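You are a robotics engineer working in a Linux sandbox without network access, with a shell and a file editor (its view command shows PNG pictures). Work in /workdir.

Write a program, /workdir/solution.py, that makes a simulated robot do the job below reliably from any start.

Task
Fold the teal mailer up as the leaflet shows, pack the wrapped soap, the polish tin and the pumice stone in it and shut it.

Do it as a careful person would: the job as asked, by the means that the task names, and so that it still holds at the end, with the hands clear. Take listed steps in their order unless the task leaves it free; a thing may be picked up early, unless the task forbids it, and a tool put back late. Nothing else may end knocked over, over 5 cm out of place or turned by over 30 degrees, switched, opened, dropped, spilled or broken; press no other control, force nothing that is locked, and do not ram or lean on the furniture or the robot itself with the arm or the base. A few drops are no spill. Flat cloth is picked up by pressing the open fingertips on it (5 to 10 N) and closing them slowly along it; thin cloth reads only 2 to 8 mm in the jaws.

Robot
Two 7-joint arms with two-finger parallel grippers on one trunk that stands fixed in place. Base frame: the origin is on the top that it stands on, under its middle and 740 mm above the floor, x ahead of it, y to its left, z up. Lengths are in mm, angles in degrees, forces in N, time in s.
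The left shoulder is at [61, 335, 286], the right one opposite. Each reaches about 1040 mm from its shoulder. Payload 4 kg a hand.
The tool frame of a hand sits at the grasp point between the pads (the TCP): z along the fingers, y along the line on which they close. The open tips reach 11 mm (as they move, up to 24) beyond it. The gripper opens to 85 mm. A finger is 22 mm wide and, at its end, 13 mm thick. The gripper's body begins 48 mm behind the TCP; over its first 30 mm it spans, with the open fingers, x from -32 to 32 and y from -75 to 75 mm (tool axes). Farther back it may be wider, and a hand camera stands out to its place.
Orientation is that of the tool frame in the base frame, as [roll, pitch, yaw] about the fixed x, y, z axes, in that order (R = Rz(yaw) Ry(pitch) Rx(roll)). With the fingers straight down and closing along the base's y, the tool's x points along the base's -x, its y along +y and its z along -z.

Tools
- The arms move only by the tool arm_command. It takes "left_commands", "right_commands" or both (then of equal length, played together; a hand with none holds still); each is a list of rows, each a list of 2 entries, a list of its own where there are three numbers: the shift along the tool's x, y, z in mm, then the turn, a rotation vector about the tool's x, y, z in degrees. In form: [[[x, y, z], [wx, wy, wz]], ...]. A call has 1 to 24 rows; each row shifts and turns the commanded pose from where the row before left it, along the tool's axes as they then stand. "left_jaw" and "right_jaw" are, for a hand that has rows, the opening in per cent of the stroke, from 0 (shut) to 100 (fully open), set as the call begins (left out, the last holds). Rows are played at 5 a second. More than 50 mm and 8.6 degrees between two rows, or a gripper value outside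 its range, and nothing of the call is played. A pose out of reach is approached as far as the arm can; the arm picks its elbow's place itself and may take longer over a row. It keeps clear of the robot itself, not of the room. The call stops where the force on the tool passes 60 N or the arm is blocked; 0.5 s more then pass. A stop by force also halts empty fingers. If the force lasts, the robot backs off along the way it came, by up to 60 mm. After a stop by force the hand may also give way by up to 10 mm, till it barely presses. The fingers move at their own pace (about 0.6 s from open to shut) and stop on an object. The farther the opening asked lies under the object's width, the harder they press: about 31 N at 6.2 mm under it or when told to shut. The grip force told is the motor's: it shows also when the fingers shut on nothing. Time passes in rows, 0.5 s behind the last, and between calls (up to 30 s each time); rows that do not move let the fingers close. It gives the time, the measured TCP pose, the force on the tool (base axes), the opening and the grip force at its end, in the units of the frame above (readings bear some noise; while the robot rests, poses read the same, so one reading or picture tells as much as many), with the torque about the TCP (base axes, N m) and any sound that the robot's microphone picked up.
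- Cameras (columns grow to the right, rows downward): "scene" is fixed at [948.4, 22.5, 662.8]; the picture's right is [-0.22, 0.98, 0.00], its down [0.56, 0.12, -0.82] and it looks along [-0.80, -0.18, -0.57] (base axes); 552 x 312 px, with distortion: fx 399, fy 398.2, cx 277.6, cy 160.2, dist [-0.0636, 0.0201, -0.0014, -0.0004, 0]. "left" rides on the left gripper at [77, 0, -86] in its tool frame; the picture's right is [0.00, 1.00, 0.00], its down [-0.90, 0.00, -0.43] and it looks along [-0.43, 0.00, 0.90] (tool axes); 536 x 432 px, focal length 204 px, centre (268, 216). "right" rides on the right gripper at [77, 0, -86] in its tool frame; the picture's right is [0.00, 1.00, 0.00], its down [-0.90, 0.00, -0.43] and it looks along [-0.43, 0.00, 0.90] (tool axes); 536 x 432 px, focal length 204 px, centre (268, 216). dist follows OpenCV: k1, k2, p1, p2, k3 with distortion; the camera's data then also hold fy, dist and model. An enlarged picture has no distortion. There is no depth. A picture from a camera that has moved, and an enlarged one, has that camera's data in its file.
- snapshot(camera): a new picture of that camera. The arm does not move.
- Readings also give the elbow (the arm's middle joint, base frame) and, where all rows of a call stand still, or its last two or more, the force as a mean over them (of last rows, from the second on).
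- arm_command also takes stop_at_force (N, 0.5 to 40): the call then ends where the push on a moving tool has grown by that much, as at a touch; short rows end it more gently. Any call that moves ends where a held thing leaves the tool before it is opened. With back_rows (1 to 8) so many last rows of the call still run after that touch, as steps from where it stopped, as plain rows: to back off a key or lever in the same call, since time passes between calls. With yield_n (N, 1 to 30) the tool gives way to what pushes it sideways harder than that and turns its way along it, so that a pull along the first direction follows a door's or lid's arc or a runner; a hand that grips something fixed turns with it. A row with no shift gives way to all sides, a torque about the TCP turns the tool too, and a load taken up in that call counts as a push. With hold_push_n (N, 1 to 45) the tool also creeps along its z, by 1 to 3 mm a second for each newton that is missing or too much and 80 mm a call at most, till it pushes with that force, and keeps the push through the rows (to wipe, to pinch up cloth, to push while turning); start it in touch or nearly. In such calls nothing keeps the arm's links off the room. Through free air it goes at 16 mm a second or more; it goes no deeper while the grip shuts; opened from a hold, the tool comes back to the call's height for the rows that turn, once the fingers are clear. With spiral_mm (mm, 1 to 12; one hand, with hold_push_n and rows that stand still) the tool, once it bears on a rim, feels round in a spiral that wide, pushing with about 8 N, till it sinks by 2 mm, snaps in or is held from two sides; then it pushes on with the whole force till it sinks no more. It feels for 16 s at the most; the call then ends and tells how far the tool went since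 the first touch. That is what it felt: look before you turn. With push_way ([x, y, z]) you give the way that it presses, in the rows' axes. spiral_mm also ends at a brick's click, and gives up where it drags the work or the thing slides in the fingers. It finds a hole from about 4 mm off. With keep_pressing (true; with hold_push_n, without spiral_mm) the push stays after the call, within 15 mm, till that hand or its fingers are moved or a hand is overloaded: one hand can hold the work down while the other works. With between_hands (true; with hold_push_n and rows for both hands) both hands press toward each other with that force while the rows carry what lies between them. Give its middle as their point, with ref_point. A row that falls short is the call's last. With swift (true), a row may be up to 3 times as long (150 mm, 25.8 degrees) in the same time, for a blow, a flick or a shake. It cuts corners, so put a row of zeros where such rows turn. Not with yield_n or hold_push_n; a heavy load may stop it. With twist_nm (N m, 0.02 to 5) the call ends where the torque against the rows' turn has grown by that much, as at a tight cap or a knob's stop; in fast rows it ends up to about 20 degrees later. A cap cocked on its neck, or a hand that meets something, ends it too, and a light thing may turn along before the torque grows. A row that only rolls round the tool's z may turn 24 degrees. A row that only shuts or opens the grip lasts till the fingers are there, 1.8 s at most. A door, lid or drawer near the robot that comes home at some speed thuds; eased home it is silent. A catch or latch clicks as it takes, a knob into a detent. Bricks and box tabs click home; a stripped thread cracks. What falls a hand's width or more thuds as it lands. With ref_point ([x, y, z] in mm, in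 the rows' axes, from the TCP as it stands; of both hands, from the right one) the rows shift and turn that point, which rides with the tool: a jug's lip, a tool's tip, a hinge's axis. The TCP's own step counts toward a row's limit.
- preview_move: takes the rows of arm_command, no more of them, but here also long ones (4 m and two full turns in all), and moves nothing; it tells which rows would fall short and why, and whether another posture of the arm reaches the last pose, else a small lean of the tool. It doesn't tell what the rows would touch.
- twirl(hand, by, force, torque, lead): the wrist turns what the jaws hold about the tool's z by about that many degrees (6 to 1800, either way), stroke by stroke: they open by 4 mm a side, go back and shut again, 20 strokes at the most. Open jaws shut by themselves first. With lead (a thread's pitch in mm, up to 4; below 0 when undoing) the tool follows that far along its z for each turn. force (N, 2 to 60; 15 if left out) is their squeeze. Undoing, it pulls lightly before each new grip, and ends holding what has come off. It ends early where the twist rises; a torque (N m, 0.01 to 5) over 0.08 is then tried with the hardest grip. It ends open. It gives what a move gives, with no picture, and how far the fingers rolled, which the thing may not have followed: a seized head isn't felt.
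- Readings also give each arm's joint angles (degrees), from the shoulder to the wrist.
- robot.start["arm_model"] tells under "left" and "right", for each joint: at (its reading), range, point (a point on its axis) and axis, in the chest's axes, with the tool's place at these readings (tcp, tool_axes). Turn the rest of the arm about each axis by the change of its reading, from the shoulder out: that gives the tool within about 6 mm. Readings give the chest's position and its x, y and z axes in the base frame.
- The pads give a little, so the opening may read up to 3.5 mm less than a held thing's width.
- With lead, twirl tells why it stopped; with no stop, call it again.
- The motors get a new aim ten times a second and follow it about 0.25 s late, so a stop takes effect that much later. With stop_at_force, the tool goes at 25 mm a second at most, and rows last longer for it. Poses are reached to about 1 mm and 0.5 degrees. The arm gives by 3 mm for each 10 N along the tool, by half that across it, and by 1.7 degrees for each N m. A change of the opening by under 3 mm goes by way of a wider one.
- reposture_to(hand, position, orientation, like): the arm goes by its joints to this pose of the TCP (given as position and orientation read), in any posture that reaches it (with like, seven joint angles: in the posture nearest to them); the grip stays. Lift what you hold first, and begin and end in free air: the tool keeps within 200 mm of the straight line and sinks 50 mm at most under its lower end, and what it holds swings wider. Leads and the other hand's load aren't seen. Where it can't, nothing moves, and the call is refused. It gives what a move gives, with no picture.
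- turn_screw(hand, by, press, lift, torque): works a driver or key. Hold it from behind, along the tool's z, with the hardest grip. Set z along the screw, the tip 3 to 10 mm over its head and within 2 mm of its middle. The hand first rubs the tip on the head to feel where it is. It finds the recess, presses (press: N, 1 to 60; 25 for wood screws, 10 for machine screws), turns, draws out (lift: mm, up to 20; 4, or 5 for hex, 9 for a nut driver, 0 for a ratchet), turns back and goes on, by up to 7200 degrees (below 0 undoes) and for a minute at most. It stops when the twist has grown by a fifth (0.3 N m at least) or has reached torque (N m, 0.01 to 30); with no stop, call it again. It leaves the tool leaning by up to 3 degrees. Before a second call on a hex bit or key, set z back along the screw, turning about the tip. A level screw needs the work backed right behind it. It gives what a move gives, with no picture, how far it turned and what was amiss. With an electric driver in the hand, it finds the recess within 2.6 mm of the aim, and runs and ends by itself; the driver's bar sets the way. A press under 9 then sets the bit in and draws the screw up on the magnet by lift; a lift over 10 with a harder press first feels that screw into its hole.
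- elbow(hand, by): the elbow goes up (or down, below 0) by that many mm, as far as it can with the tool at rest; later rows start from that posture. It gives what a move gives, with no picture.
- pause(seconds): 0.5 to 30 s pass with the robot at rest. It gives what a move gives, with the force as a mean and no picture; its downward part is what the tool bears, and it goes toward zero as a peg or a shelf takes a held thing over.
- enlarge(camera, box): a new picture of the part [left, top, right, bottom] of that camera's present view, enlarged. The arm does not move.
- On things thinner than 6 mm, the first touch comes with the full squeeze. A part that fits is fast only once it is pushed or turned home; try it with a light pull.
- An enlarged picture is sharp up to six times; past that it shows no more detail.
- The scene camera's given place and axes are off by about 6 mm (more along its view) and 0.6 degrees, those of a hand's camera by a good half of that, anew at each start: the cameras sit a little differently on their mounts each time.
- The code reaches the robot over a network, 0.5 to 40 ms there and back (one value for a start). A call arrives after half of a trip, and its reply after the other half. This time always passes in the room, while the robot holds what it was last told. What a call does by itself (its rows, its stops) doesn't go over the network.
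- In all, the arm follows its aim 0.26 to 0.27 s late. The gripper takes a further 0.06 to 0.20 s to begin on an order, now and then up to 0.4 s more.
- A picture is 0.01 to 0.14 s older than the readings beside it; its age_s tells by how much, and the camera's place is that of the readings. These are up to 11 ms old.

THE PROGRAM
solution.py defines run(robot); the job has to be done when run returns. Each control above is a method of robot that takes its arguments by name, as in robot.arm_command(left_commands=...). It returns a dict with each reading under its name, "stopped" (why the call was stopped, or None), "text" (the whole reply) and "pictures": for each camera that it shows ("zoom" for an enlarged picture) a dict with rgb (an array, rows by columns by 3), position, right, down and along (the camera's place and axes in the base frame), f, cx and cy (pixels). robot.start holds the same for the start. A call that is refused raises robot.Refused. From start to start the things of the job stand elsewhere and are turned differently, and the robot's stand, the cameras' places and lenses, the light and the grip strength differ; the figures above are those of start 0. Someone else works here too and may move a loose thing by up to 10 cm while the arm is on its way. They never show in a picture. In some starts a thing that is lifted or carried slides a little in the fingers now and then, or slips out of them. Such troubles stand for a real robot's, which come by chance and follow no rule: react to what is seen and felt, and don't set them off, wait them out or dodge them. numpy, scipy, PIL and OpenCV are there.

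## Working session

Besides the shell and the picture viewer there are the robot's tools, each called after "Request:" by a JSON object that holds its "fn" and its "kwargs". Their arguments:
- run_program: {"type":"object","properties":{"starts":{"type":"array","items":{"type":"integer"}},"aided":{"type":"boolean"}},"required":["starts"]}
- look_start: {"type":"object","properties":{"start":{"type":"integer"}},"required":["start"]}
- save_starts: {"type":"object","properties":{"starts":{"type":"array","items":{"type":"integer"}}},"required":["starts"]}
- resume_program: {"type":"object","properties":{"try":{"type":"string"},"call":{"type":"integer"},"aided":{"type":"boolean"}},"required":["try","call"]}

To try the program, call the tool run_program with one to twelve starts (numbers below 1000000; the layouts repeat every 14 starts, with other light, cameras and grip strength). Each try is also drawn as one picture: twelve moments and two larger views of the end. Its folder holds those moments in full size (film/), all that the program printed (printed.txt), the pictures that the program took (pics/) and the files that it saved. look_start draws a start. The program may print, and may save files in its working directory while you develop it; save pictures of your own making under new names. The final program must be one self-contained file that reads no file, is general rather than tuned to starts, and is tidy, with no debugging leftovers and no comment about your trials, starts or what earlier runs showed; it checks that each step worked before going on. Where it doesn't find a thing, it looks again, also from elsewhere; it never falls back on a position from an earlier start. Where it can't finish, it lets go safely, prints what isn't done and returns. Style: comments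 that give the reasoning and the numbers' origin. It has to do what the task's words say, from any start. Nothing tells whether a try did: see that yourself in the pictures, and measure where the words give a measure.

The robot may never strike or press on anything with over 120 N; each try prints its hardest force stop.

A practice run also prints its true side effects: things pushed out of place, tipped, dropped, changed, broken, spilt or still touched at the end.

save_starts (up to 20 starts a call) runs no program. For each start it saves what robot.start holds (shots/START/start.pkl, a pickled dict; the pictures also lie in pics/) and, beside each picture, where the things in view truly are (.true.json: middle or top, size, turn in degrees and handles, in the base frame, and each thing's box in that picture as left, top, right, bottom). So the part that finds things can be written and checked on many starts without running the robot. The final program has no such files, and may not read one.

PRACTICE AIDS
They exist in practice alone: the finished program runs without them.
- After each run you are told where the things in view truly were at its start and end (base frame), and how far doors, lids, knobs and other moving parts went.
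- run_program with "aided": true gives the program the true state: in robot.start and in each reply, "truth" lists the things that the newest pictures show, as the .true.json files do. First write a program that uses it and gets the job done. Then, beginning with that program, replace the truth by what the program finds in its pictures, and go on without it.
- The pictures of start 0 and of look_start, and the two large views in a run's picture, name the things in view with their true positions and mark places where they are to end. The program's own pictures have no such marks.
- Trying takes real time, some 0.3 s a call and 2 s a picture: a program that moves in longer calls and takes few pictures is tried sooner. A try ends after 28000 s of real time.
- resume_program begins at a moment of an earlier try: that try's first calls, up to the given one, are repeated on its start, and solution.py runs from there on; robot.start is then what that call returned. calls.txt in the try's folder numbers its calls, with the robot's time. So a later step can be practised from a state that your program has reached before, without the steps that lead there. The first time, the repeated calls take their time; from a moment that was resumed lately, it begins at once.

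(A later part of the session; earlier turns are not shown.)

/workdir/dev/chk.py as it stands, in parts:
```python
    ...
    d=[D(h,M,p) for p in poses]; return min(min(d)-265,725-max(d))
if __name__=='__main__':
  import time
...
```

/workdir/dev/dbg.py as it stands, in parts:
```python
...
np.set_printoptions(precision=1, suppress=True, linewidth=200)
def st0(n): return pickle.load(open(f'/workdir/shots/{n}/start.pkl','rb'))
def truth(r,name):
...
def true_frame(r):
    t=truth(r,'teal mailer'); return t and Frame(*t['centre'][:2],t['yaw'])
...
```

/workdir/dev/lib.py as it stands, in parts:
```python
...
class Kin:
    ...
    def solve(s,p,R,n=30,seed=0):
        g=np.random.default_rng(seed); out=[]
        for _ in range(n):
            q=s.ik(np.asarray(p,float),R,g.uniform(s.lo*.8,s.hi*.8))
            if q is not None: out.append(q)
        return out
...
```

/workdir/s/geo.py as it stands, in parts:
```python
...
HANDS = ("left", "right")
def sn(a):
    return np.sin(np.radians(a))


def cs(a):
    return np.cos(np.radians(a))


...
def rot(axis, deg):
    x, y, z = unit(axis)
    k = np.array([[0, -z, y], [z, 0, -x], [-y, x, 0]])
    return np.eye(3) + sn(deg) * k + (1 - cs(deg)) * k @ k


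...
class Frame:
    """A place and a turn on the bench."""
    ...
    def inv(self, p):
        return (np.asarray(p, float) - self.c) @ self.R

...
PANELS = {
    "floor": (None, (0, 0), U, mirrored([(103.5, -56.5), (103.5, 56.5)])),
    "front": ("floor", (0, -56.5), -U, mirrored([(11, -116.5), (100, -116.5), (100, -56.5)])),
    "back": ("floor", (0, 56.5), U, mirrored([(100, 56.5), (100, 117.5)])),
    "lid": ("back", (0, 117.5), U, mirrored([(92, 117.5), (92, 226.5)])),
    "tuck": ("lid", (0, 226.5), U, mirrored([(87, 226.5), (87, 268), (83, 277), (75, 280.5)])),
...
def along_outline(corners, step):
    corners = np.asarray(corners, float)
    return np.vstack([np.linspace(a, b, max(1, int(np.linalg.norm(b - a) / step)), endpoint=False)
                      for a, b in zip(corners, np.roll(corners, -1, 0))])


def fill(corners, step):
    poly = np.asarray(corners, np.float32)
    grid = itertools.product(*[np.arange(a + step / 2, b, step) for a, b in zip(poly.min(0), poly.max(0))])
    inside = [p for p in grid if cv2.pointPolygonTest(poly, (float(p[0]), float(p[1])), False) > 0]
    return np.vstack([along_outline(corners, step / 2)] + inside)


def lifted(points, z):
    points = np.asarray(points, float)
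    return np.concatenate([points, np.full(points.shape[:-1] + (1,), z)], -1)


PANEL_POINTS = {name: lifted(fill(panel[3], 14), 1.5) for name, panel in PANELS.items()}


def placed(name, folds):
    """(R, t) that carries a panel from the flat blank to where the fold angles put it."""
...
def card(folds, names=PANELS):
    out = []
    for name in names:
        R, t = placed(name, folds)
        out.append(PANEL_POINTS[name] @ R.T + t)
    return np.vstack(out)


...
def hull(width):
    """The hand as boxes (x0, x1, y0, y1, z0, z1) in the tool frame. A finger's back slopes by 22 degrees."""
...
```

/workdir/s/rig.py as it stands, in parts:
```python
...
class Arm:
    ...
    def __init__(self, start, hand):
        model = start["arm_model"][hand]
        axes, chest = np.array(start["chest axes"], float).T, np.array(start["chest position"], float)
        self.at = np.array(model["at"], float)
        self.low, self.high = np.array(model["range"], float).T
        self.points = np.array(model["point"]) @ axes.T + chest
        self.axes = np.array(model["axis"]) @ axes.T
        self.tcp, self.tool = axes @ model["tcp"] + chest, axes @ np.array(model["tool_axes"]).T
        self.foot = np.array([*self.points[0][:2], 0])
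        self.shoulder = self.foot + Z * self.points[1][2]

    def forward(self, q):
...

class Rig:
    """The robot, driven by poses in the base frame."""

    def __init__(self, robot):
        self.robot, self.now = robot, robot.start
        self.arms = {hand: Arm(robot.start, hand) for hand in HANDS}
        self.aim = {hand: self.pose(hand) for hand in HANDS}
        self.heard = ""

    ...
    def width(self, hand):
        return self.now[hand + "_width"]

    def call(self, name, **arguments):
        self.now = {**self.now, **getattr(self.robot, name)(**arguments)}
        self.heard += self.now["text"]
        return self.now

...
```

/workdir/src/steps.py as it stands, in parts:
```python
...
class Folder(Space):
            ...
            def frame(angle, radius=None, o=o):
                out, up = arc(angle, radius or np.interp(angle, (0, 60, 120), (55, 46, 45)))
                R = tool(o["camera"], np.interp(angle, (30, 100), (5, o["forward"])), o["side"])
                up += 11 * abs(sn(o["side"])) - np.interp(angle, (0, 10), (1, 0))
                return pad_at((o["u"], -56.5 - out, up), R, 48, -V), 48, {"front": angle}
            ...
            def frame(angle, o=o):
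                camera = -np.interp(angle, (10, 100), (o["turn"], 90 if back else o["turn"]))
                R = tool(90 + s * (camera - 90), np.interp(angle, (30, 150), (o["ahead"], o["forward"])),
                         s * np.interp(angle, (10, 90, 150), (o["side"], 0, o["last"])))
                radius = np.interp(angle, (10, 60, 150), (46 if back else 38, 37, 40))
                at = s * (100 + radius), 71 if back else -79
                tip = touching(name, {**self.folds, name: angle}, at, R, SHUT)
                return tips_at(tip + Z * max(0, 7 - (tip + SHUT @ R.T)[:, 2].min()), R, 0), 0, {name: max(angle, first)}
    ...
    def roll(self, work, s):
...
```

Request:
{"fn": "save_starts", "kwargs": {"starts": [14,15,16,17,18,19,20,21,22,23,24,25,26,27]}}

```text
shots/14: start.pkl, pics/000_scene.true.json, pics/000_right.true.json, pics/000_left.true.json
shots/15: start.pkl, pics/000_scene.true.json, pics/000_right.true.json, pics/000_left.true.json
shots/16: start.pkl, pics/000_scene.true.json, pics/000_right.true.json, pics/000_left.true.json
shots/17: start.pkl, pics/000_scene.true.json, pics/000_right.true.json, pics/000_left.true.json
shots/18: start.pkl, pics/000_scene.true.json, pics/000_right.true.json, pics/000_left.true.json
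shots/19: start.pkl, pics/000_scene.true.json, pics/000_right.true.json, pics/000_left.true.json
shots/20: start.pkl, pics/000_scene.true.json, pics/000_right.true.json, pics/000_left.true.json
shots/21: start.pkl, pics/000_scene.true.json, pics/000_right.true.json, pics/000_left.true.json
shots/22: start.pkl, pics/000_scene.true.json, pics/000_right.true.json, pics/000_left.true.json
shots/23: start.pkl, pics/000_scene.true.json, pics/000_right.true.json, pics/000_left.true.json
shots/24: start.pkl, pics/000_scene.true.json, pics/000_right.true.json, pics/000_left.true.json
shots/25: start.pkl, pics/000_scene.true.json, pics/000_right.true.json, pics/000_left.true.json
shots/26: start.pkl, pics/000_scene.true.json, pics/000_right.true.json, pics/000_left.true.json
shots/27: start.pkl, pics/000_scene.true.json, pics/000_right.true.json, pics/000_left.true.json
```

```bash
cd /workdir; cat > s/eyes.py <<'E'


# ------------------------------------------------------------------- seeing
class Chart:
    """A grid on the bench."""

    def __init__(self, centre, half, step):
        self.step, self.corner = step, np.array(centre[:2], float) - half
        self.shape = tuple((2 * np.array(half) * (1, 1) / step + 1).astype(int))
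        self.xy = np.stack(np.indices(self.shape), -1) * step + self.corner

    def read(self, values, points):
        i = np.clip(((points[..., :2] - self.corner) / self.step + 0.5).astype(int), 0, np.array(self.shape) - 1)
        return values[i[..., 0], i[..., 1]]


BENCH = Chart((250, 0), (500, 850), 4)  # all that the hands reach


def paint(mask, outlines):
    for corners in outlines:
        if len(corners) > 2:
            cv2.fillConvexPoly(mask, cv2.convexHull(np.clip(8 * corners, -1e5, 1e5).astype(np.int32)), 1, shift=3)
    return mask


def sample(image, pixels):
    """Values at pixels; 0 outside the picture."""
    values = ndimage.map_coordinates(image, [pixels[..., 1].ravel(), pixels[..., 0].ravel()], np.float32, order=1)
    return values.reshape(pixels.shape[:-1])


class View:
    """A picture. `mount` is how its camera sits other than told: three shifts (mm) and three turns (degrees)."""

    def __init__(self, camera, picture, mount, robot_parts):
        self.camera, self.mount = camera, mount
        self.position = np.array(picture["position"], float)
        self.axes = np.array([picture["right"], picture["down"], picture["along"]], float)
        self.f = np.array([picture["f"], picture.get("fy") or picture["f"]])
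        self.centre = np.array([picture["cx"], picture["cy"]])
        self.rgb = np.array(picture["rgb"], np.float32)
        if picture.get("dist") is not None:
            lens = np.array([[self.f[0], 0, self.centre[0]], [0, self.f[1], self.centre[1]], [0, 0, 1]])
            self.rgb = cv2.undistort(self.rgb, lens, np.array(picture["dist"], float))
        r, g, b = np.moveaxis(cv2.GaussianBlur(self.rgb, (0, 0), 0.7), -1, 0)
        # (g - r) / (g + r) is 0.2 and more on the card, also in shade, and below 0.05 on bench, floor and robot.
        self.green = g - r
        self.teal = (g - r > 0.1 * (g + r) + 2) & (abs(b - g) < 0.17 * g + 3)
        robot = paint(np.zeros(g.shape, np.uint8), [self.project(p[self.depth(p) > 15]) for p in robot_parts])
        self.open = cv2.dilate(robot, np.ones((9, 9), np.uint8)) == 0
        self.open[[0, -1]] = self.open[:, [0, -1]] = False
        self.vote = np.where(self.teal, 1, -1.0 * self.open).astype(np.float32)

    def depth(self, points):
        return (points - self.position) @ self.axes[2]

    def project(self, points):
        d = ((points - self.position) @ self.axes.T - self.mount[:3]) @ Rotation.from_rotvec(self.mount[3:], True).as_matrix()
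        return d[..., :2] / np.maximum(d[..., 2:], 1) * self.f + self.centre

    def from_above(self, image, chart, z):
        """The picture laid on a level plane, and where it shows that plane."""
        x, y = np.moveaxis(self.project(lifted(chart.xy, z)).astype(np.float32), -1, 0)
        seen = cv2.remap(self.open.astype(np.float32), x, y, cv2.INTER_LINEAR) > 0.99
        return cv2.remap(image, x, y, cv2.INTER_LINEAR), seen

    def shadow(self, corners):
        """Which pixels the panels cover."""
        return paint(np.zeros(self.teal.shape, np.uint8), [self.project(c) for c in corners])

    def edges(self, rim, corners, reach):
        """Looks for the card's outline up to `reach` mm beside where the model has it.

        Gives the rim points that should show, on which face of the card, the way out in the picture, the
        size of a pixel in mm, and the pixels where the outline is (nan where none was found)."""
        pixels, covered = self.project(rim), self.shadow(corners).astype(np.float32)
        out = (pixels[:, 2] - pixels[:, 0])[:, ::-1] * (1, -1)
        out /= np.linalg.norm(out, axis=1, keepdims=True) + 1e-9
        out *= np.where(sample(covered, pixels[:, 0] + 4 * out) < sample(covered, pixels[:, 0] - 4 * out), 1, -1)[:, None]
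        face = (((pixels[:, 1] - pixels[:, 0]) * out).sum(1) > 0).astype(int)
        at, depth = pixels[np.arange(len(rim)), face], self.depth(rim[:, 0])
        index = np.flatnonzero((sample(covered, at + 2.5 * out) + sample(covered, at + 6 * out) < 0.1) & (depth > 40)
                               & (sample(covered, at - 3 * out) > 0.9) & (sample(self.open, at + 3 * out) > 0.9))
        at, out, size = at[index], out[index], depth[index] / self.f[0]
        steps = np.arange(-45, 45.1, 0.5)
        line = at[:, None] + steps[:, None] * out[:, None]
        drop = -ndimage.gaussian_filter1d(sample(self.green, line), 2, axis=1, order=1)
        teal, other_stuff = sample(self.vote, line) > 0, sample(self.vote, line) < 0
        away = abs(steps) / np.maximum(2.5, reach / size)[:, None]
        score = drop * np.roll(teal, 6, 1) * np.roll(other_stuff, -6, 1) * np.maximum(0, 1 - away ** 2) ** 0.2
        found = line[np.arange(len(index)), score.argmax(1)]
        found[score.max(1, initial=0) < 1] = np.nan
        return index, face[index], out, size, found


def shape_of(M, folds):
    """The card's rim points (lower face, upper face, a step along the rim) and its panels' corners, in the base frame."""
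    moves = [placed(name, folds) for name in PANELS]
    return (M.out(np.vstack([RIMS[name] @ R.T + t for name, (R, t) in zip(PANELS, moves)])),
            [M.out(CORNERS[name] @ R.T + t) for name, (R, t) in zip(PANELS, moves)])


def search(views, centre, folds, far, turns):
    """The places within `far` mm where the card would lie on most teal, best first."""
    points, chart = card(folds)[::11], Chart(centre, far, 12)
    found = []
    for yaw in turns:
        spots = points @ rot(Z, yaw).T + lifted(chart.xy.reshape(-1, 1, 2), 0)
        score = sum(sample(view.vote, view.project(spots)).mean(1) for view in views)
        found.append((score.max(), Frame(*chart.xy.reshape(-1, 2)[score.argmax()], yaw)))
    return [M for _, M in sorted(found, key=lambda f: -f[0])]


def fit(views, M, folds, doubt, loose=None, mounts=()):
    """Draws the model's outline onto the outline in the pictures.

    `doubt` (mm) and `loose` (degrees for each fold) say how far it may be off; `mounts` are cameras
    to calibrate, each with its tolerances. Gives place, folds and the share of the outline that fits."""
    loose = loose or {}
    first = np.concatenate([[*M.c[:2], M.yaw], [folds.get(name, 0) for name in loose], *[m for m, _ in mounts]])
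    sigma = np.concatenate([[doubt, doubt, doubt / 2], list(loose.values()), *[s for _, s in mounts]])

    def take(x):
        for i, (mount, _) in enumerate(mounts):
            mount[:] = x[3 + len(loose) + 6 * i:][:6]
        return Frame(*x[:3]), {**folds, **dict(zip(loose, x[3:]))}

    def misses(rim, matches):
        return np.concatenate([((view.project(rim[i, face]) - found) * out).sum(1) * size
                               for view, (i, face, out, size, found) in zip(views, matches)])

    x = first.copy()
    for reach in np.geomspace(max(3 * doubt, 1.5 * max([0, *loose.values()]), 6), 3, 7):
        rim, corners = shape_of(*take(x))
        matches = [view.edges(rim, corners, reach) for view in views]
        miss = misses(rim, matches)
        slopes = np.column_stack([misses(shape_of(*take(x + 0.05 * d))[0], matches) - miss for d in np.eye(len(x))]) / 0.05
        good = np.isfinite(miss)
        # Neighbouring rim points err together, so that each counts like one of 3 mm or 2 pixels.
        noise = np.hypot(3, 2 * np.concatenate([m[3] for m in matches]))[good]
        step = np.zeros(len(x))
        for _ in range(5):
            weight = 1 / noise ** 2 / (1 + ((miss[good] + slopes[good] @ step) / (reach / 2.5)) ** 2)
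            weighted = slopes[good].T * weight
            step = np.linalg.solve(weighted @ slopes[good] + np.diag(sigma ** -2), (first - x) / sigma ** 2 - weighted @ miss[good])
        x += step
    return *take(x), float((abs(miss[good]) < 2.5).sum() / (len(miss) + 10))


def mismatch(views, M, folds):
    """The area (cm2, over all views) where model and teal differ."""
    corners = shape_of(M, folds)[1]
    return sum(((view.shadow(corners) > 0) != view.teal)[view.open].sum() * (view.depth(M.c) / view.f[0]) ** 2 for view in views) / 100
E
python3 - <<'E'
import re
s=open('/workdir/s/geo.py').read()
s=s.replace('''PANEL_POINTS = {name: lifted(fill(panel[3], 14), 1.5) for name, panel in PANELS.items()}
''','''def rim_of(corners):
    points = along_outline(corners, 6)
    ahead = np.roll(points, -1, 0) - points
    return np.stack([lifted(points + ahead / 2, 0), lifted(points + ahead / 2, 3), lifted(points + ahead, 0)], 1)


PANEL_POINTS = {name: lifted(fill(panel[3], 14), 1.5) for name, panel in PANELS.items()}
RIMS = {name: rim_of(panel[3]) for name, panel in PANELS.items()}
CORNERS = {name: np.vstack([lifted(panel[3], 0), lifted(panel[3], 3)]) for name, panel in PANELS.items()}
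''')
open('/workdir/s/geo.py','w').write(s)
s=open('/workdir/s/rig.py').read()
s=s.replace('''    def call(self, name''','''    def parts(self, camera):
        """The robot as that camera may see it: convex clouds of points."""
        parts = [tube(Z * 0, Z * 55, 52), tube(Z * 55, Z * 700, 30), corners_of((np.zeros(3), np.eye(3)), np.array([MAST_PLATE]))[0]]
        for hand, arm in self.arms.items():
            joints = arm.forward(np.array(self.now[hand + "_joint angles"]))[2]
            pose, boxes = self.pose(hand), hull(self.width(hand))
            chain = [arm.foot, arm.shoulder, joints[3], joints[5], pose[0] - 150 * pose[1][:, 2]]
            parts += [tube(a, b, 52) for a, b in zip(chain, chain[1:3 if hand == camera else 5])]
            parts += list(corners_of(pose, boxes[:-5] if hand == camera else boxes[:-1]))
        return parts

    def call(self, name''')
s=s.replace('''class Rig:''','''def tube(a, b, radius):
    across = np.linalg.svd([b - a])[2][1:]
    ring = radius * np.column_stack([cs(np.arange(0, 360, 30)), sn(np.arange(0, 360, 30))]) @ across
    return (np.linspace(a, b, 12)[:, None] + ring).reshape(-1, 3)


def corners_of(pose, boxes):
    f = np.array(list(itertools.product((0, 1), repeat=3)))
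    return (boxes[:, None, 0::2] + f * (boxes[:, None, 1::2] - boxes[:, None, 0::2])) @ pose[1].T + pose[0]


MAST_PLATE = (-30, 75, -30, 30, 50, 95)  # the camera mast stands at the origin; this plate juts out of its foot


class Rig:''')
open('/workdir/s/rig.py','w').write(s)
E
cat > dev/v1.py <<'E'
import time
for f in ('s/geo.py','s/rig.py','s/eyes.py','dev/dbg.py'): exec(open('/workdir/'+f).read())
np.set_printoptions(precision=2,suppress=True,linewidth=200)
class Fake:
    def __init__(s,st): s.start=st
def overlay(v,M,folds,reach=3):
    im=v.rgb.copy(); im[~v.open]*=0.55; im[...,0][~v.open]+=40; im=np.clip(im,0,255).astype(np.uint8)
    rim,corners=shape_of(M,folds); i,face,out,size,found=v.edges(rim,corners,reach)
    for p,q in zip(v.project(rim[i,face]),found):
        cv2.circle(im,tuple((p*8).astype(int).tolist()),8,(255,0,0) if np.isnan(q[0]) else (255,255,0),-1,cv2.LINE_AA,3)
    return im
def load(n):
    st,raw=pickle.load(open(f'/workdir/runs/053_start{n}/views.pkl','rb'))
    g=Rig(Fake(st)); mounts={c:np.zeros(6) for c in HANDS+('scene',)}; views=[]
    for cam,pic,rd,tr in raw:
        g.now=rd; views.append(View(cam,pic,mounts[cam],g.parts(cam)))
    return st,g,mounts,views,raw
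def calib(n):
    st,g,mounts,views,raw=load(n); T=true_frame(st); t=time.time()
    Ms=search(views,T.c+(40,-50,0),{},130,range(0,360,10)); t1=time.time()
    tol=lambda c:[8,8,10,.8,.8,.8] if c=='scene' else [4,4,4,.5,.5,.5]
    M,_,q=fit(views,Ms[0],{},12,mounts=[(m,tol(c)) for c,m in mounts.items()])
    print(n,'search',Ms[0].c[:2],Ms[0].yaw,'fit',M.c[:2]-T.c[:2],round(M.yaw-T.yaw,2),'q',round(q,2),'t',round(t1-t,1),round(time.time()-t1,1),'mism',mismatch(views,M,{}))
    return st,g,mounts,views,raw,M
if __name__=='__main__':
  for n in (0,2,4,11):
    st,g,mounts,views,raw,M=calib(n)
    for c,m in mounts.items(): print('   ',c,m)
    for v in views:
        N,_,q=fit([v],M,{},3); print('      ',v.camera,N.c[:2]-M.c[:2],round(N.yaw-M.yaw,2),round(q,2))
    if n==2:
        ims=[cv2.resize(overlay(v,M,{}),(536,432)) for v in views]
        cv2.imwrite('pics/sv.png',np.vstack([np.hstack(ims[:3]),np.hstack(ims[-3:])])[...,::-1])
E
python3 dev/v1.py
```

```text
Traceback (most recent call last):
  File "/workdir/dev/v1.py", line 27, in <module>
    st,g,mounts,views,raw,M=calib(n)
                            ~~~~~^^^
  File "/workdir/dev/v1.py", line 20, in calib
    Ms=search(views,T.c+(40,-50,0),{},130,range(0,360,10)); t1=time.time()
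  File "<string>", line 106, in search
  File "<string>", line 9, in __init__
TypeError: unsupported operand type(s) for /: 'tuple' and 'int'
```

View /workdir/pics/sv.png

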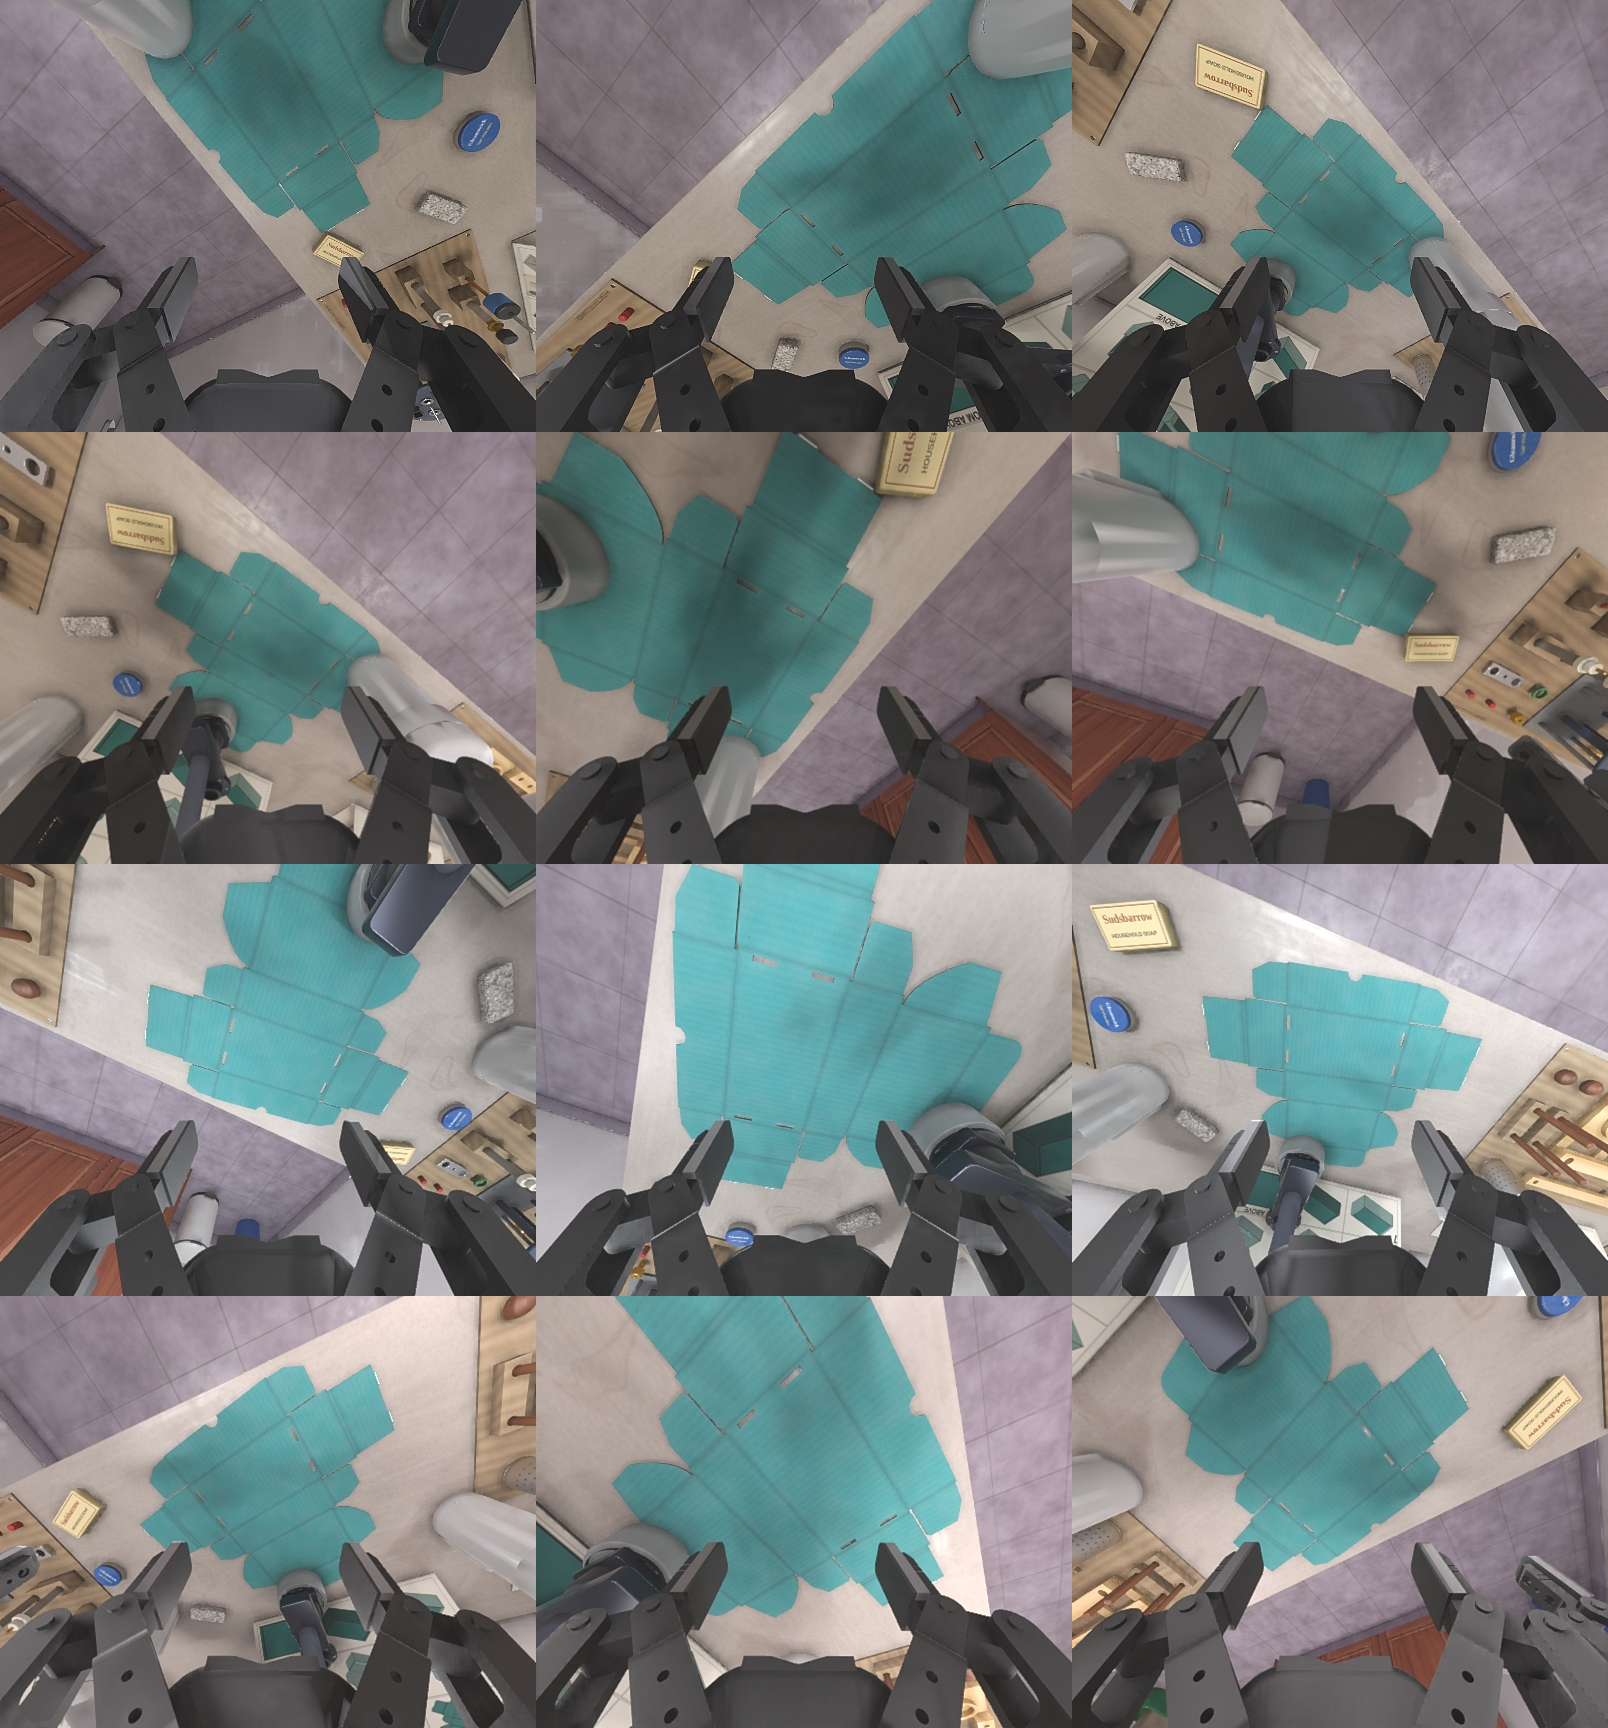

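```bash
cd /workdir; sed -i 's|tuple((2 \* np.array(half) \* (1, 1) / step + 1).astype(int))|tuple((np.full(2, 2) * half / step + 1).astype(int))|' s/eyes.py; python3 dev/v1.py
```

```text
0 search [ 129. -168.] 50 fit [0.61 0.88] -0.37 q 0.97 t 2.2 0.9 mism 178.02645358113182
    left [-0.82 -4.8   2.13 -0.07  0.28 -0.09]
    right [ 0.52 -1.86  4.54 -0.13  0.07  0.01]
    scene [ 2.5  -0.61  1.09  0.06  0.51 -0.13]
       left [1.11 0.56] 0.17 0.9
       left [0.58 0.46] 0.12 0.91
       left [ 0.86 -0.  ] 0.05 0.92
       right [-0.53 -0.75] 0.02 0.91
       right [-0.47 -0.16] -0.11 0.92
       right [-0.71  0.04] -0.06 0.91
       scene [ 0.08 -0.11] -0.01 0.89
2 search [ 197. -388.] 100 fit [-0.11  0.34] 0.03 q 0.97 t 1.9 0.9 mism 547.8604399085551
    left [ 1.24 -2.76  6.83 -0.07 -0.22  0.1 ]
    right [ 0.42  1.64  7.77 -0.22  0.18  0.02]
    scene [-0.9   1.02  1.05 -0.29 -0.1   0.06]
       left [ 0.27 -0.46] -0.25 0.93
       left [ 0.29 -0.21] -0.1 0.88
       left [ 0.16 -0.87] 0.27 0.93
       right [-0.24  0.52] 0.09 0.94
       right [-0.13  0.73] 0.06 0.93
       scene [ 0.01 -0.01] 0.02 0.94
4 search [236. -39.] 90 fit [-0.03  0.31] 0.16 q 0.97 t 2.2 1.0 mism 277.21711008965923
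    left [ 2.72 -2.59 -2.83  0.03  0.08 -0.25]
    right [ 0.17 -0.93  4.39 -0.31 -0.15 -0.17]
    scene [-1.54  0.   -2.93 -0.06 -0.26  0.25]
       left [0.57 0.82] 0.09 0.93
       left [0.34 0.22] -0.04 0.9
       left [0.76 0.05] 0.0 0.94
       right [-0.32 -0.89] -0.01 0.94
       right [-0.28 -0.61] -0.06 0.9
       right [-0.73 -0.18] -0.09 0.93
       scene [0.04 0.08] 0.03 0.93
11 search [252.  -1.] 100 fit [-0.25  0.28] -0.48 q 0.97 t 2.4 1.6 mism 349.71150240783504
    left [ 1.59 -3.17  2.74 -0.29 -0.24 -0.02]
    right [ 2.31  0.84  5.9  -0.07  0.06 -0.08]
    scene [-3.    3.88 -1.21 -0.83 -0.56  0.28]
       left [0.48 1.02] 0.16 0.94
       left [0.18 0.48] -0.02 0.91
       left [1.77 0.41] 0.19 0.94
       right [-1.24 -1.41] 0.14 0.93
       right [-0.08 -0.11] -0.03 0.91
       right [-1.24 -0.85] -0.02 0.93
       scene [0.01 0.09] 0.03 0.93
```

```bash
cd /workdir; cat > dev/v2.py <<'E'
__name__='x'; exec(open('/workdir/dev/v1.py').read())
import collections
seg=[]
for name,p in PANELS.items():
    c=np.array(p[3],float)
    for k,(a,b) in enumerate(zip(c,np.roll(c,-1,0))): seg+= [(str(name),tuple(a.tolist()),tuple(b.tolist()))]*max(1,int(np.linalg.norm(b-a)/6))
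res=collections.defaultdict(list)
for n in (0,2,4,11):
    st,g,mounts,views,raw,M=calib(n)
    rim,corners=shape_of(M,{})
    for v in views:
        i,face,out,size,found=v.edges(rim,corners,5)
        m=-((v.project(rim[i,face])-found)*out).sum(1)*size
        print(v.camera,round(v.position[2]),'mean out',np.nanmean(m).round(2),'px',np.nanmean(m/size).round(2),'sd',np.nanstd(m).round(2),'by face',np.nanmean(m[face==0]).round(2),np.nanmean(m[face==1]).round(2))
        if v.camera!='scene':
            for a,b in zip(i,m): res[seg[a]].append(b)
for k,v in res.items():
    if len(v)>15: print(k,len(v),np.nanmedian(v).round(2),np.nanstd(v).round(2))
ims=[cv2.resize(overlay(v,M,{}),(536,432)) for v in views]
cv2.imwrite('pics/sv.png',np.vstack([np.hstack(ims[:3]),np.hstack(ims[-3:])])[...,::-1])
E
python3 dev/v2.py
```

```text
0 search [ 129. -168.] 50 fit [0.61 0.88] -0.37 q 0.97 t 2.3 0.9 mism 178.02645358113182
left 345 mean out 0.51 px 0.3 sd 0.76 by face 0.76 0.5
left 236 mean out -0.12 px -0.11 sd 0.7 by face -0.27 -0.02
left 347 mean out 0.09 px 0.08 sd 0.85 by face 0.3 0.05
right 348 mean out -0.15 px -0.1 sd 0.71 by face -0.14 -0.15
right 237 mean out -0.11 px -0.11 sd 0.63 by face -0.53 -0.02
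right 345 mean out -0.14 px -0.06 sd 0.73 by face -0.48 -0.11
scene 663 mean out -0.08 px -0.04 sd 1.01 by face -0.21 0.07
2 search [ 197. -388.] 100 fit [-0.11  0.34] 0.03 q 0.97 t 2.0 1.0 mism 547.8604399085551
left 348 mean out -0.08 px -0.04 sd 0.91 by face 0.0 -0.08
left 238 mean out -0.19 px -0.15 sd 0.75 by face -0.89 -0.17
left 347 mean out 0.09 px 0.04 sd 0.97 by face -0.17 0.13
right 345 mean out -0.04 px -0.05 sd 0.79 by face -0.28 -0.01
right 347 mean out 0.15 px 0.12 sd 0.76 by face 0.33 0.15
scene 1014 mean out -0.01 px -0.0 sd 0.84 by face -0.05 0.04
4 search [236. -39.] 90 fit [-0.03  0.31] 0.16 q 0.97 t 3.3 1.0 mism 277.21711008965923
left 346 mean out -0.11 px -0.08 sd 0.88 by face -0.85 -0.0
left 237 mean out -0.12 px -0.11 sd 0.73 by face -0.24 -0.11
left 346 mean out -0.06 px -0.0 sd 0.83 by face 0.3 -0.12
right 346 mean out 0.02 px 0.0 sd 0.79 by face -0.3 0.08
right 235 mean out -0.05 px -0.08 sd 0.66 by face -0.55 -0.01
right 346 mean out -0.0 px 0.01 sd 1.01 by face 0.61 -0.09
scene 884 mean out -0.19 px -0.07 sd 0.77 by face -0.21 -0.17
11 search [252.  -1.] 100 fit [-0.25  0.28] -0.48 q 0.97 t 2.4 1.0 mism 349.71150240783504
left 348 mean out 0.03 px -0.01 sd 0.99 by face -0.95 0.16
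left 237 mean out -0.05 px -0.06 sd 0.8 by face -0.51 0.01
left 347 mean out 0.12 px 0.13 sd 1.4 by face 1.02 -0.06
right 347 mean out -0.12 px -0.09 sd 1.4 by face -1.01 0.06
right 236 mean out 0.16 px 0.1 sd 0.63 by face 0.19 0.16
right 347 mean out -0.17 px -0.09 sd 1.29 by face 1.17 -0.36
scene 750 mean out -0.21 px -0.07 sd 0.85 by face -0.28 -0.13
('front', (11.0, -116.5), (100.0, -116.5)) 322 0.0 0.65
('front', (-100.0, -116.5), (-11.0, -116.5)) 320 0.0 0.78
('front', (-11.0, -116.5), (11.0, -116.5)) 69 -4.01 0.56
("('front ear', 1)", (151.0, -59.5), (151.0, -98.0)) 109 0.0 0.82
("('front ear', 1)", (151.0, -98.0), (126.0, -112.5)) 82 0.65 0.81
("('front ear', 1)", (126.0, -112.5), (100.0, -114.0)) 87 0.0 0.73
("('back ear', 1)", (151.0, 59.5), (151.0, 98.0)) 132 0.0 0.69
("('back ear', 1)", (151.0, 98.0), (126.0, 112.5)) 82 0.73 0.63
("('back ear', 1)", (126.0, 112.5), (100.0, 114.0)) 48 0.0 0.67
("('outer', 1)", (103.5, -57.0), (164.0, -57.0)) 32 0.0 0.75
("('outer', 1)", (164.0, 57.0), (103.5, 57.0)) 44 0.0 0.71
("('top', 1)", (164.0, -55.0), (170.5, -53.0)) 17 -0.8 0.65
("('top', 1)", (170.5, 53.0), (164.0, 55.0)) 23 -0.85 0.76
("('inner', 1)", (170.5, -53.0), (229.0, -50.0)) 149 0.0 0.79
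("('inner', 1)", (229.0, -50.0), (229.0, 50.0)) 282 0.0 0.85
("('inner', 1)", (229.0, 50.0), (170.5, 53.0)) 173 0.0 0.82
("('wing', 1)", (108.0, 124.0), (126.0, 141.0)) 65 0.0 0.83
("('wing', 1)", (126.0, 141.0), (143.0, 166.0)) 84 0.0 0.76
("('wing', 1)", (143.0, 166.0), (143.0, 201.0)) 68 0.0 0.55
("('wing', 1)", (143.0, 201.0), (92.0, 219.0)) 57 0.0 0.66
("('front ear', -1)", (-151.0, -98.0), (-126.0, -112.5)) 72 0.71 0.65
("('front ear', -1)", (-126.0, -112.5), (-100.0, -114.0)) 84 0.45 0.68
('tuck', (75.0, 280.5), (-75.0, 280.5)) 96 0.0 0.88
('tuck', (-87.0, 268.0), (-87.0, 226.5)) 48 -0.66 0.48
("('back ear', -1)", (-151.0, 59.5), (-151.0, 98.0)) 118 0.0 0.78
("('back ear', -1)", (-151.0, 98.0), (-126.0, 112.5)) 80 0.69 0.89
("('back ear', -1)", (-126.0, 112.5), (-100.0, 114.0)) 54 0.0 0.87
("('outer', -1)", (-164.0, 57.0), (-103.5, 57.0)) 35 0.0 0.88
("('top', -1)", (-170.5, 53.0), (-164.0, 55.0)) 20 -0.82 0.86
("('inner', -1)", (-229.0, 50.0), (-170.5, 53.0)) 138 0.0 1.06
("('wing', -1)", (-108.0, 124.0), (-126.0, 141.0)) 74 0.0 0.58
("('wing', -1)", (-126.0, 141.0), (-143.0, 166.0)) 90 0.0 0.65
("('wing', -1)", (-143.0, 166.0), (-143.0, 201.0)) 66 0.0 0.71
("('wing', -1)", (-143.0, 201.0), (-92.0, 219.0)) 96 0.0 0.92
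("('inner', -1)", (-229.0, -50.0), (-229.0, 50.0)) 181 0.0 0.93
("('front ear', -1)", (-151.0, -59.5), (-151.0, -98.0)) 85 0.0 0.98
("('outer', -1)", (-103.5, -57.0), (-164.0, -57.0)) 25 0.0 0.73
("('inner', -1)", (-170.5, -53.0), (-229.0, -50.0)) 102 0.0 0.85
```

View /workdir/pics/sv.png

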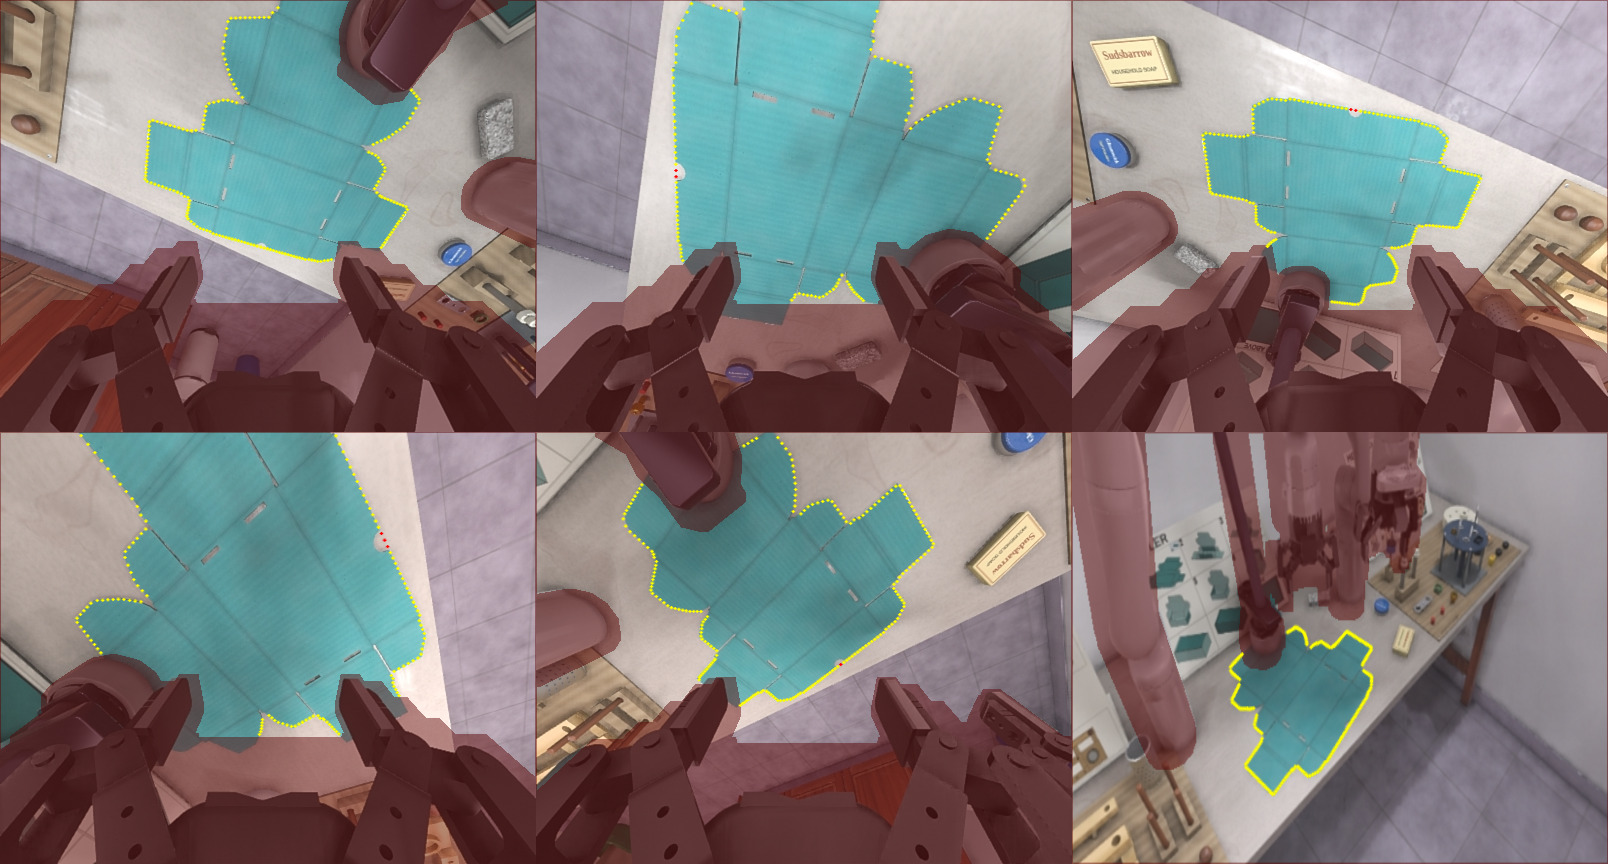

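```bash
cd /workdir; python3 - <<'E'
s=open('/workdir/s/eyes.py').read()
s=s.replace('''        found = line[np.arange(len(index)), score.argmax(1)]
        found[score.max(1, initial=0) < 1] = np.nan
''','''        peak = drop * (abs(steps - steps[score.argmax(1), None]) < 1.1)
        peak = np.maximum(0, peak - 0.8 * peak.max(1, keepdims=True)) + 1e-9
        found = at + out * (peak @ steps / peak.sum(1))[:, None]
        found[score.max(1) < 1] = np.nan
''')
open('/workdir/s/eyes.py','w').write(s)
E
cat > dev/v3.py <<'E'
__name__='x'; exec(open('/workdir/dev/v1.py').read())
data=[]
for n in (0,2,4,11):
    st,g,mounts,views,raw,M=calib(n)
    rim,corners=shape_of(M,{}); loc=M.inv(rim)
    data.append((M,mounts,views,[v.edges(rim,corners,4) for v in views],loc,true_frame(st)))
def res(x,which,prior):
    out=[]
    su,sv,b,bpx=x[:4]*which
    for k,(M,mounts,views,ms,loc,T) in enumerate(data):
        y=x[4+21*k:][:21]; N=Frame(M.c[0]+y[0],M.c[1]+y[1],M.yaw+y[2])
        for j,c in enumerate(mounts): mounts[c][:]=y[3+6*j:][:6]
        rim=N.out(loc*(1+su/100,1+sv/100,1))
        for v,(i,face,o,size,found) in zip(views,ms):
            m=(((v.project(rim[i,face])-found)*o).sum(1)+bpx)*size+b
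            out.append(np.nan_to_num(m)/np.hypot(.6,.4*size))
        out.append(prior*y[3:]/np.array([4,4,4,.4,.4,.4]*2+[6,6,8,.6,.6,.6]))
    return np.concatenate(out+[x[:4]*1e-3])
for which,prior in (((0,0,0,0),1),((0,0,1,0),1),((1,1,1,0),1),((1,1,1,1),1)):
    r=optimize.least_squares(res,np.zeros(4+84),args=(np.array(which),prior),loss='soft_l1',max_nfev=12)
    print(which,'cost',round(r.cost),r.x[:4])
    for k,d in enumerate(data):
        y=r.x[4+21*k:][:21]; print('    ',d[0].c[:2]+y[:2]-d[5].c[:2],round(d[0].yaw+y[2]-d[5].yaw,2),y[3:9],y[9:15],y[15:])
E
python3 dev/v3.py
```

```text
0 search [ 129. -168.] 50 fit [0.59 0.8 ] -0.34 q 0.97 t 2.2 0.9 mism 177.41179138109032
2 search [ 197. -388.] 100 fit [-0.13  0.38] 0.05 q 0.97 t 1.8 0.9 mism 551.0978536093962
4 search [236. -39.] 90 fit [-0.02  0.32] 0.2 q 0.97 t 2.2 1.0 mism 278.6208997344888
11 search [252.  -1.] 100 fit [-0.27  0.23] -0.49 q 0.96 t 2.2 1.0 mism 351.52430552637844
(0, 0, 0, 0) cost 1865 [0. 0. 0. 0.]
     [0.54 1.07] -0.38 [-0.58 -2.37  1.95  0.31  0.25 -0.15] [-0.74 -1.55  4.39 -0.12  0.27  0.12] [ 0.05 -0.06  0.08  0.08  0.67 -0.29]
     [ 0.02 -0.18] 0.04 [ 1.24 -2.28  8.02  0.04 -0.23  0.06] [ 1.06  0.24  7.9  -0.39  0.08 -0.05] [-0.11  0.02  0.15 -0.36 -0.13  0.12]
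     [-0.05  0.35] 0.64 [ 1.13 -1.06 -2.54  0.25  0.41 -0.68] [-0.19 -1.04  4.53 -0.3  -0.01 -0.61] [ 0.03  0.06 -0.53 -0.05 -0.39 -0.07]
     [-0.31  0.39] -0.4 [ 1.13 -2.09  2.9  -0.16 -0.17 -0.07] [ 0.46 -0.2   5.61 -0.24  0.34 -0.07] [ 0.02  0.19 -0.33 -1.05 -0.74  0.31]
(0, 0, 1, 0) cost 1549 [ 0.    0.   -0.08 -0.  ]
     [ 1.86 -3.03] 2.02 [-5.34 -5.67  2.92 -0.22  1.47 -2.2 ] [-2.5  -1.8   4.97 -0.05  1.05 -2.2 ] [26.52  0.8   4.58  0.14 -1.09 -1.83]
     [-0.22  0.45] -0.1 [ 1.75 -3.75  6.98 -0.22 -0.35  0.21] [ 0.    1.73  8.41 -0.2   0.21  0.21] [-7.65  3.53  3.49 -0.19  0.19  0.2 ]
     [-0.    0.31] 0.84 [ 2.45 -3.22 -2.94 -0.08  0.26 -0.91] [-0.11 -1.34  4.7  -0.34  0.02 -0.83] [ 1.26 -1.89 -3.15 -0.13 -0.47 -0.28]
     [-0.29  0.08] -0.59 [ 2.65 -5.    2.58 -0.59 -0.41  0.09] [ 3.33  1.57  6.45  0.04 -0.11  0.  ] [-2.02  4.17 -1.02 -0.85 -0.62  0.51]
(1, 1, 1, 0) cost 1544 [-0.23 -0.22 -0.04  0.  ]
     [ 2.07 -2.98] 2.04 [-5.4  -5.71  3.49 -0.21  1.48 -2.21] [-2.44 -1.93  5.54 -0.05  1.04 -2.22] [26.65  0.99  6.37  0.14 -1.1  -1.84]
     [-0.2   0.52] -0.12 [ 1.69 -3.78  7.58 -0.2  -0.34  0.21] [ 0.08  1.76  9.14 -0.19  0.2   0.23] [-7.93  3.42  6.05 -0.19  0.21  0.21]
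     [-0.02  0.32] 0.84 [ 2.35 -3.28 -2.33 -0.07  0.27 -0.91] [-0.04 -1.48  5.29 -0.34  0.01 -0.84] [ 1.19 -1.92 -1.19 -0.14 -0.47 -0.28]
     [-0.36  0.06] -0.59 [ 2.59 -5.05  3.16 -0.58 -0.4   0.09] [ 3.34  1.45  7.    0.03 -0.12  0.  ] [-2.13  4.25  0.92 -0.86 -0.62  0.51]
(1, 1, 1, 1) cost 1543 [-0.27 -0.26 -0.18  0.08]
     [ 2.1  -2.91] 2.02 [-5.27 -5.73  3.59 -0.22  1.46 -2.18] [-2.42 -1.97  5.67 -0.05  1.03 -2.2 ] [26.34  1.24  6.2   0.16 -1.08 -1.82]
     [-0.19  0.54] -0.12 [ 1.72 -3.85  7.7  -0.21 -0.34  0.22] [ 0.09  1.68  9.27 -0.2   0.2   0.23] [-8.29  3.51  5.52 -0.19  0.23  0.19]
     [-0.02  0.32] 0.84 [ 2.34 -3.35 -2.18 -0.08  0.28 -0.9 ] [-0.03 -1.54  5.44 -0.35  0.   -0.84] [ 1.11 -2.12 -1.41 -0.15 -0.47 -0.29]
     [-0.36  0.05] -0.59 [ 2.55 -5.09  3.31 -0.59 -0.39  0.09] [ 3.37  1.37  7.15  0.02 -0.12 -0.  ] [-2.05  4.17  0.66 -0.86 -0.63  0.5 ]
```

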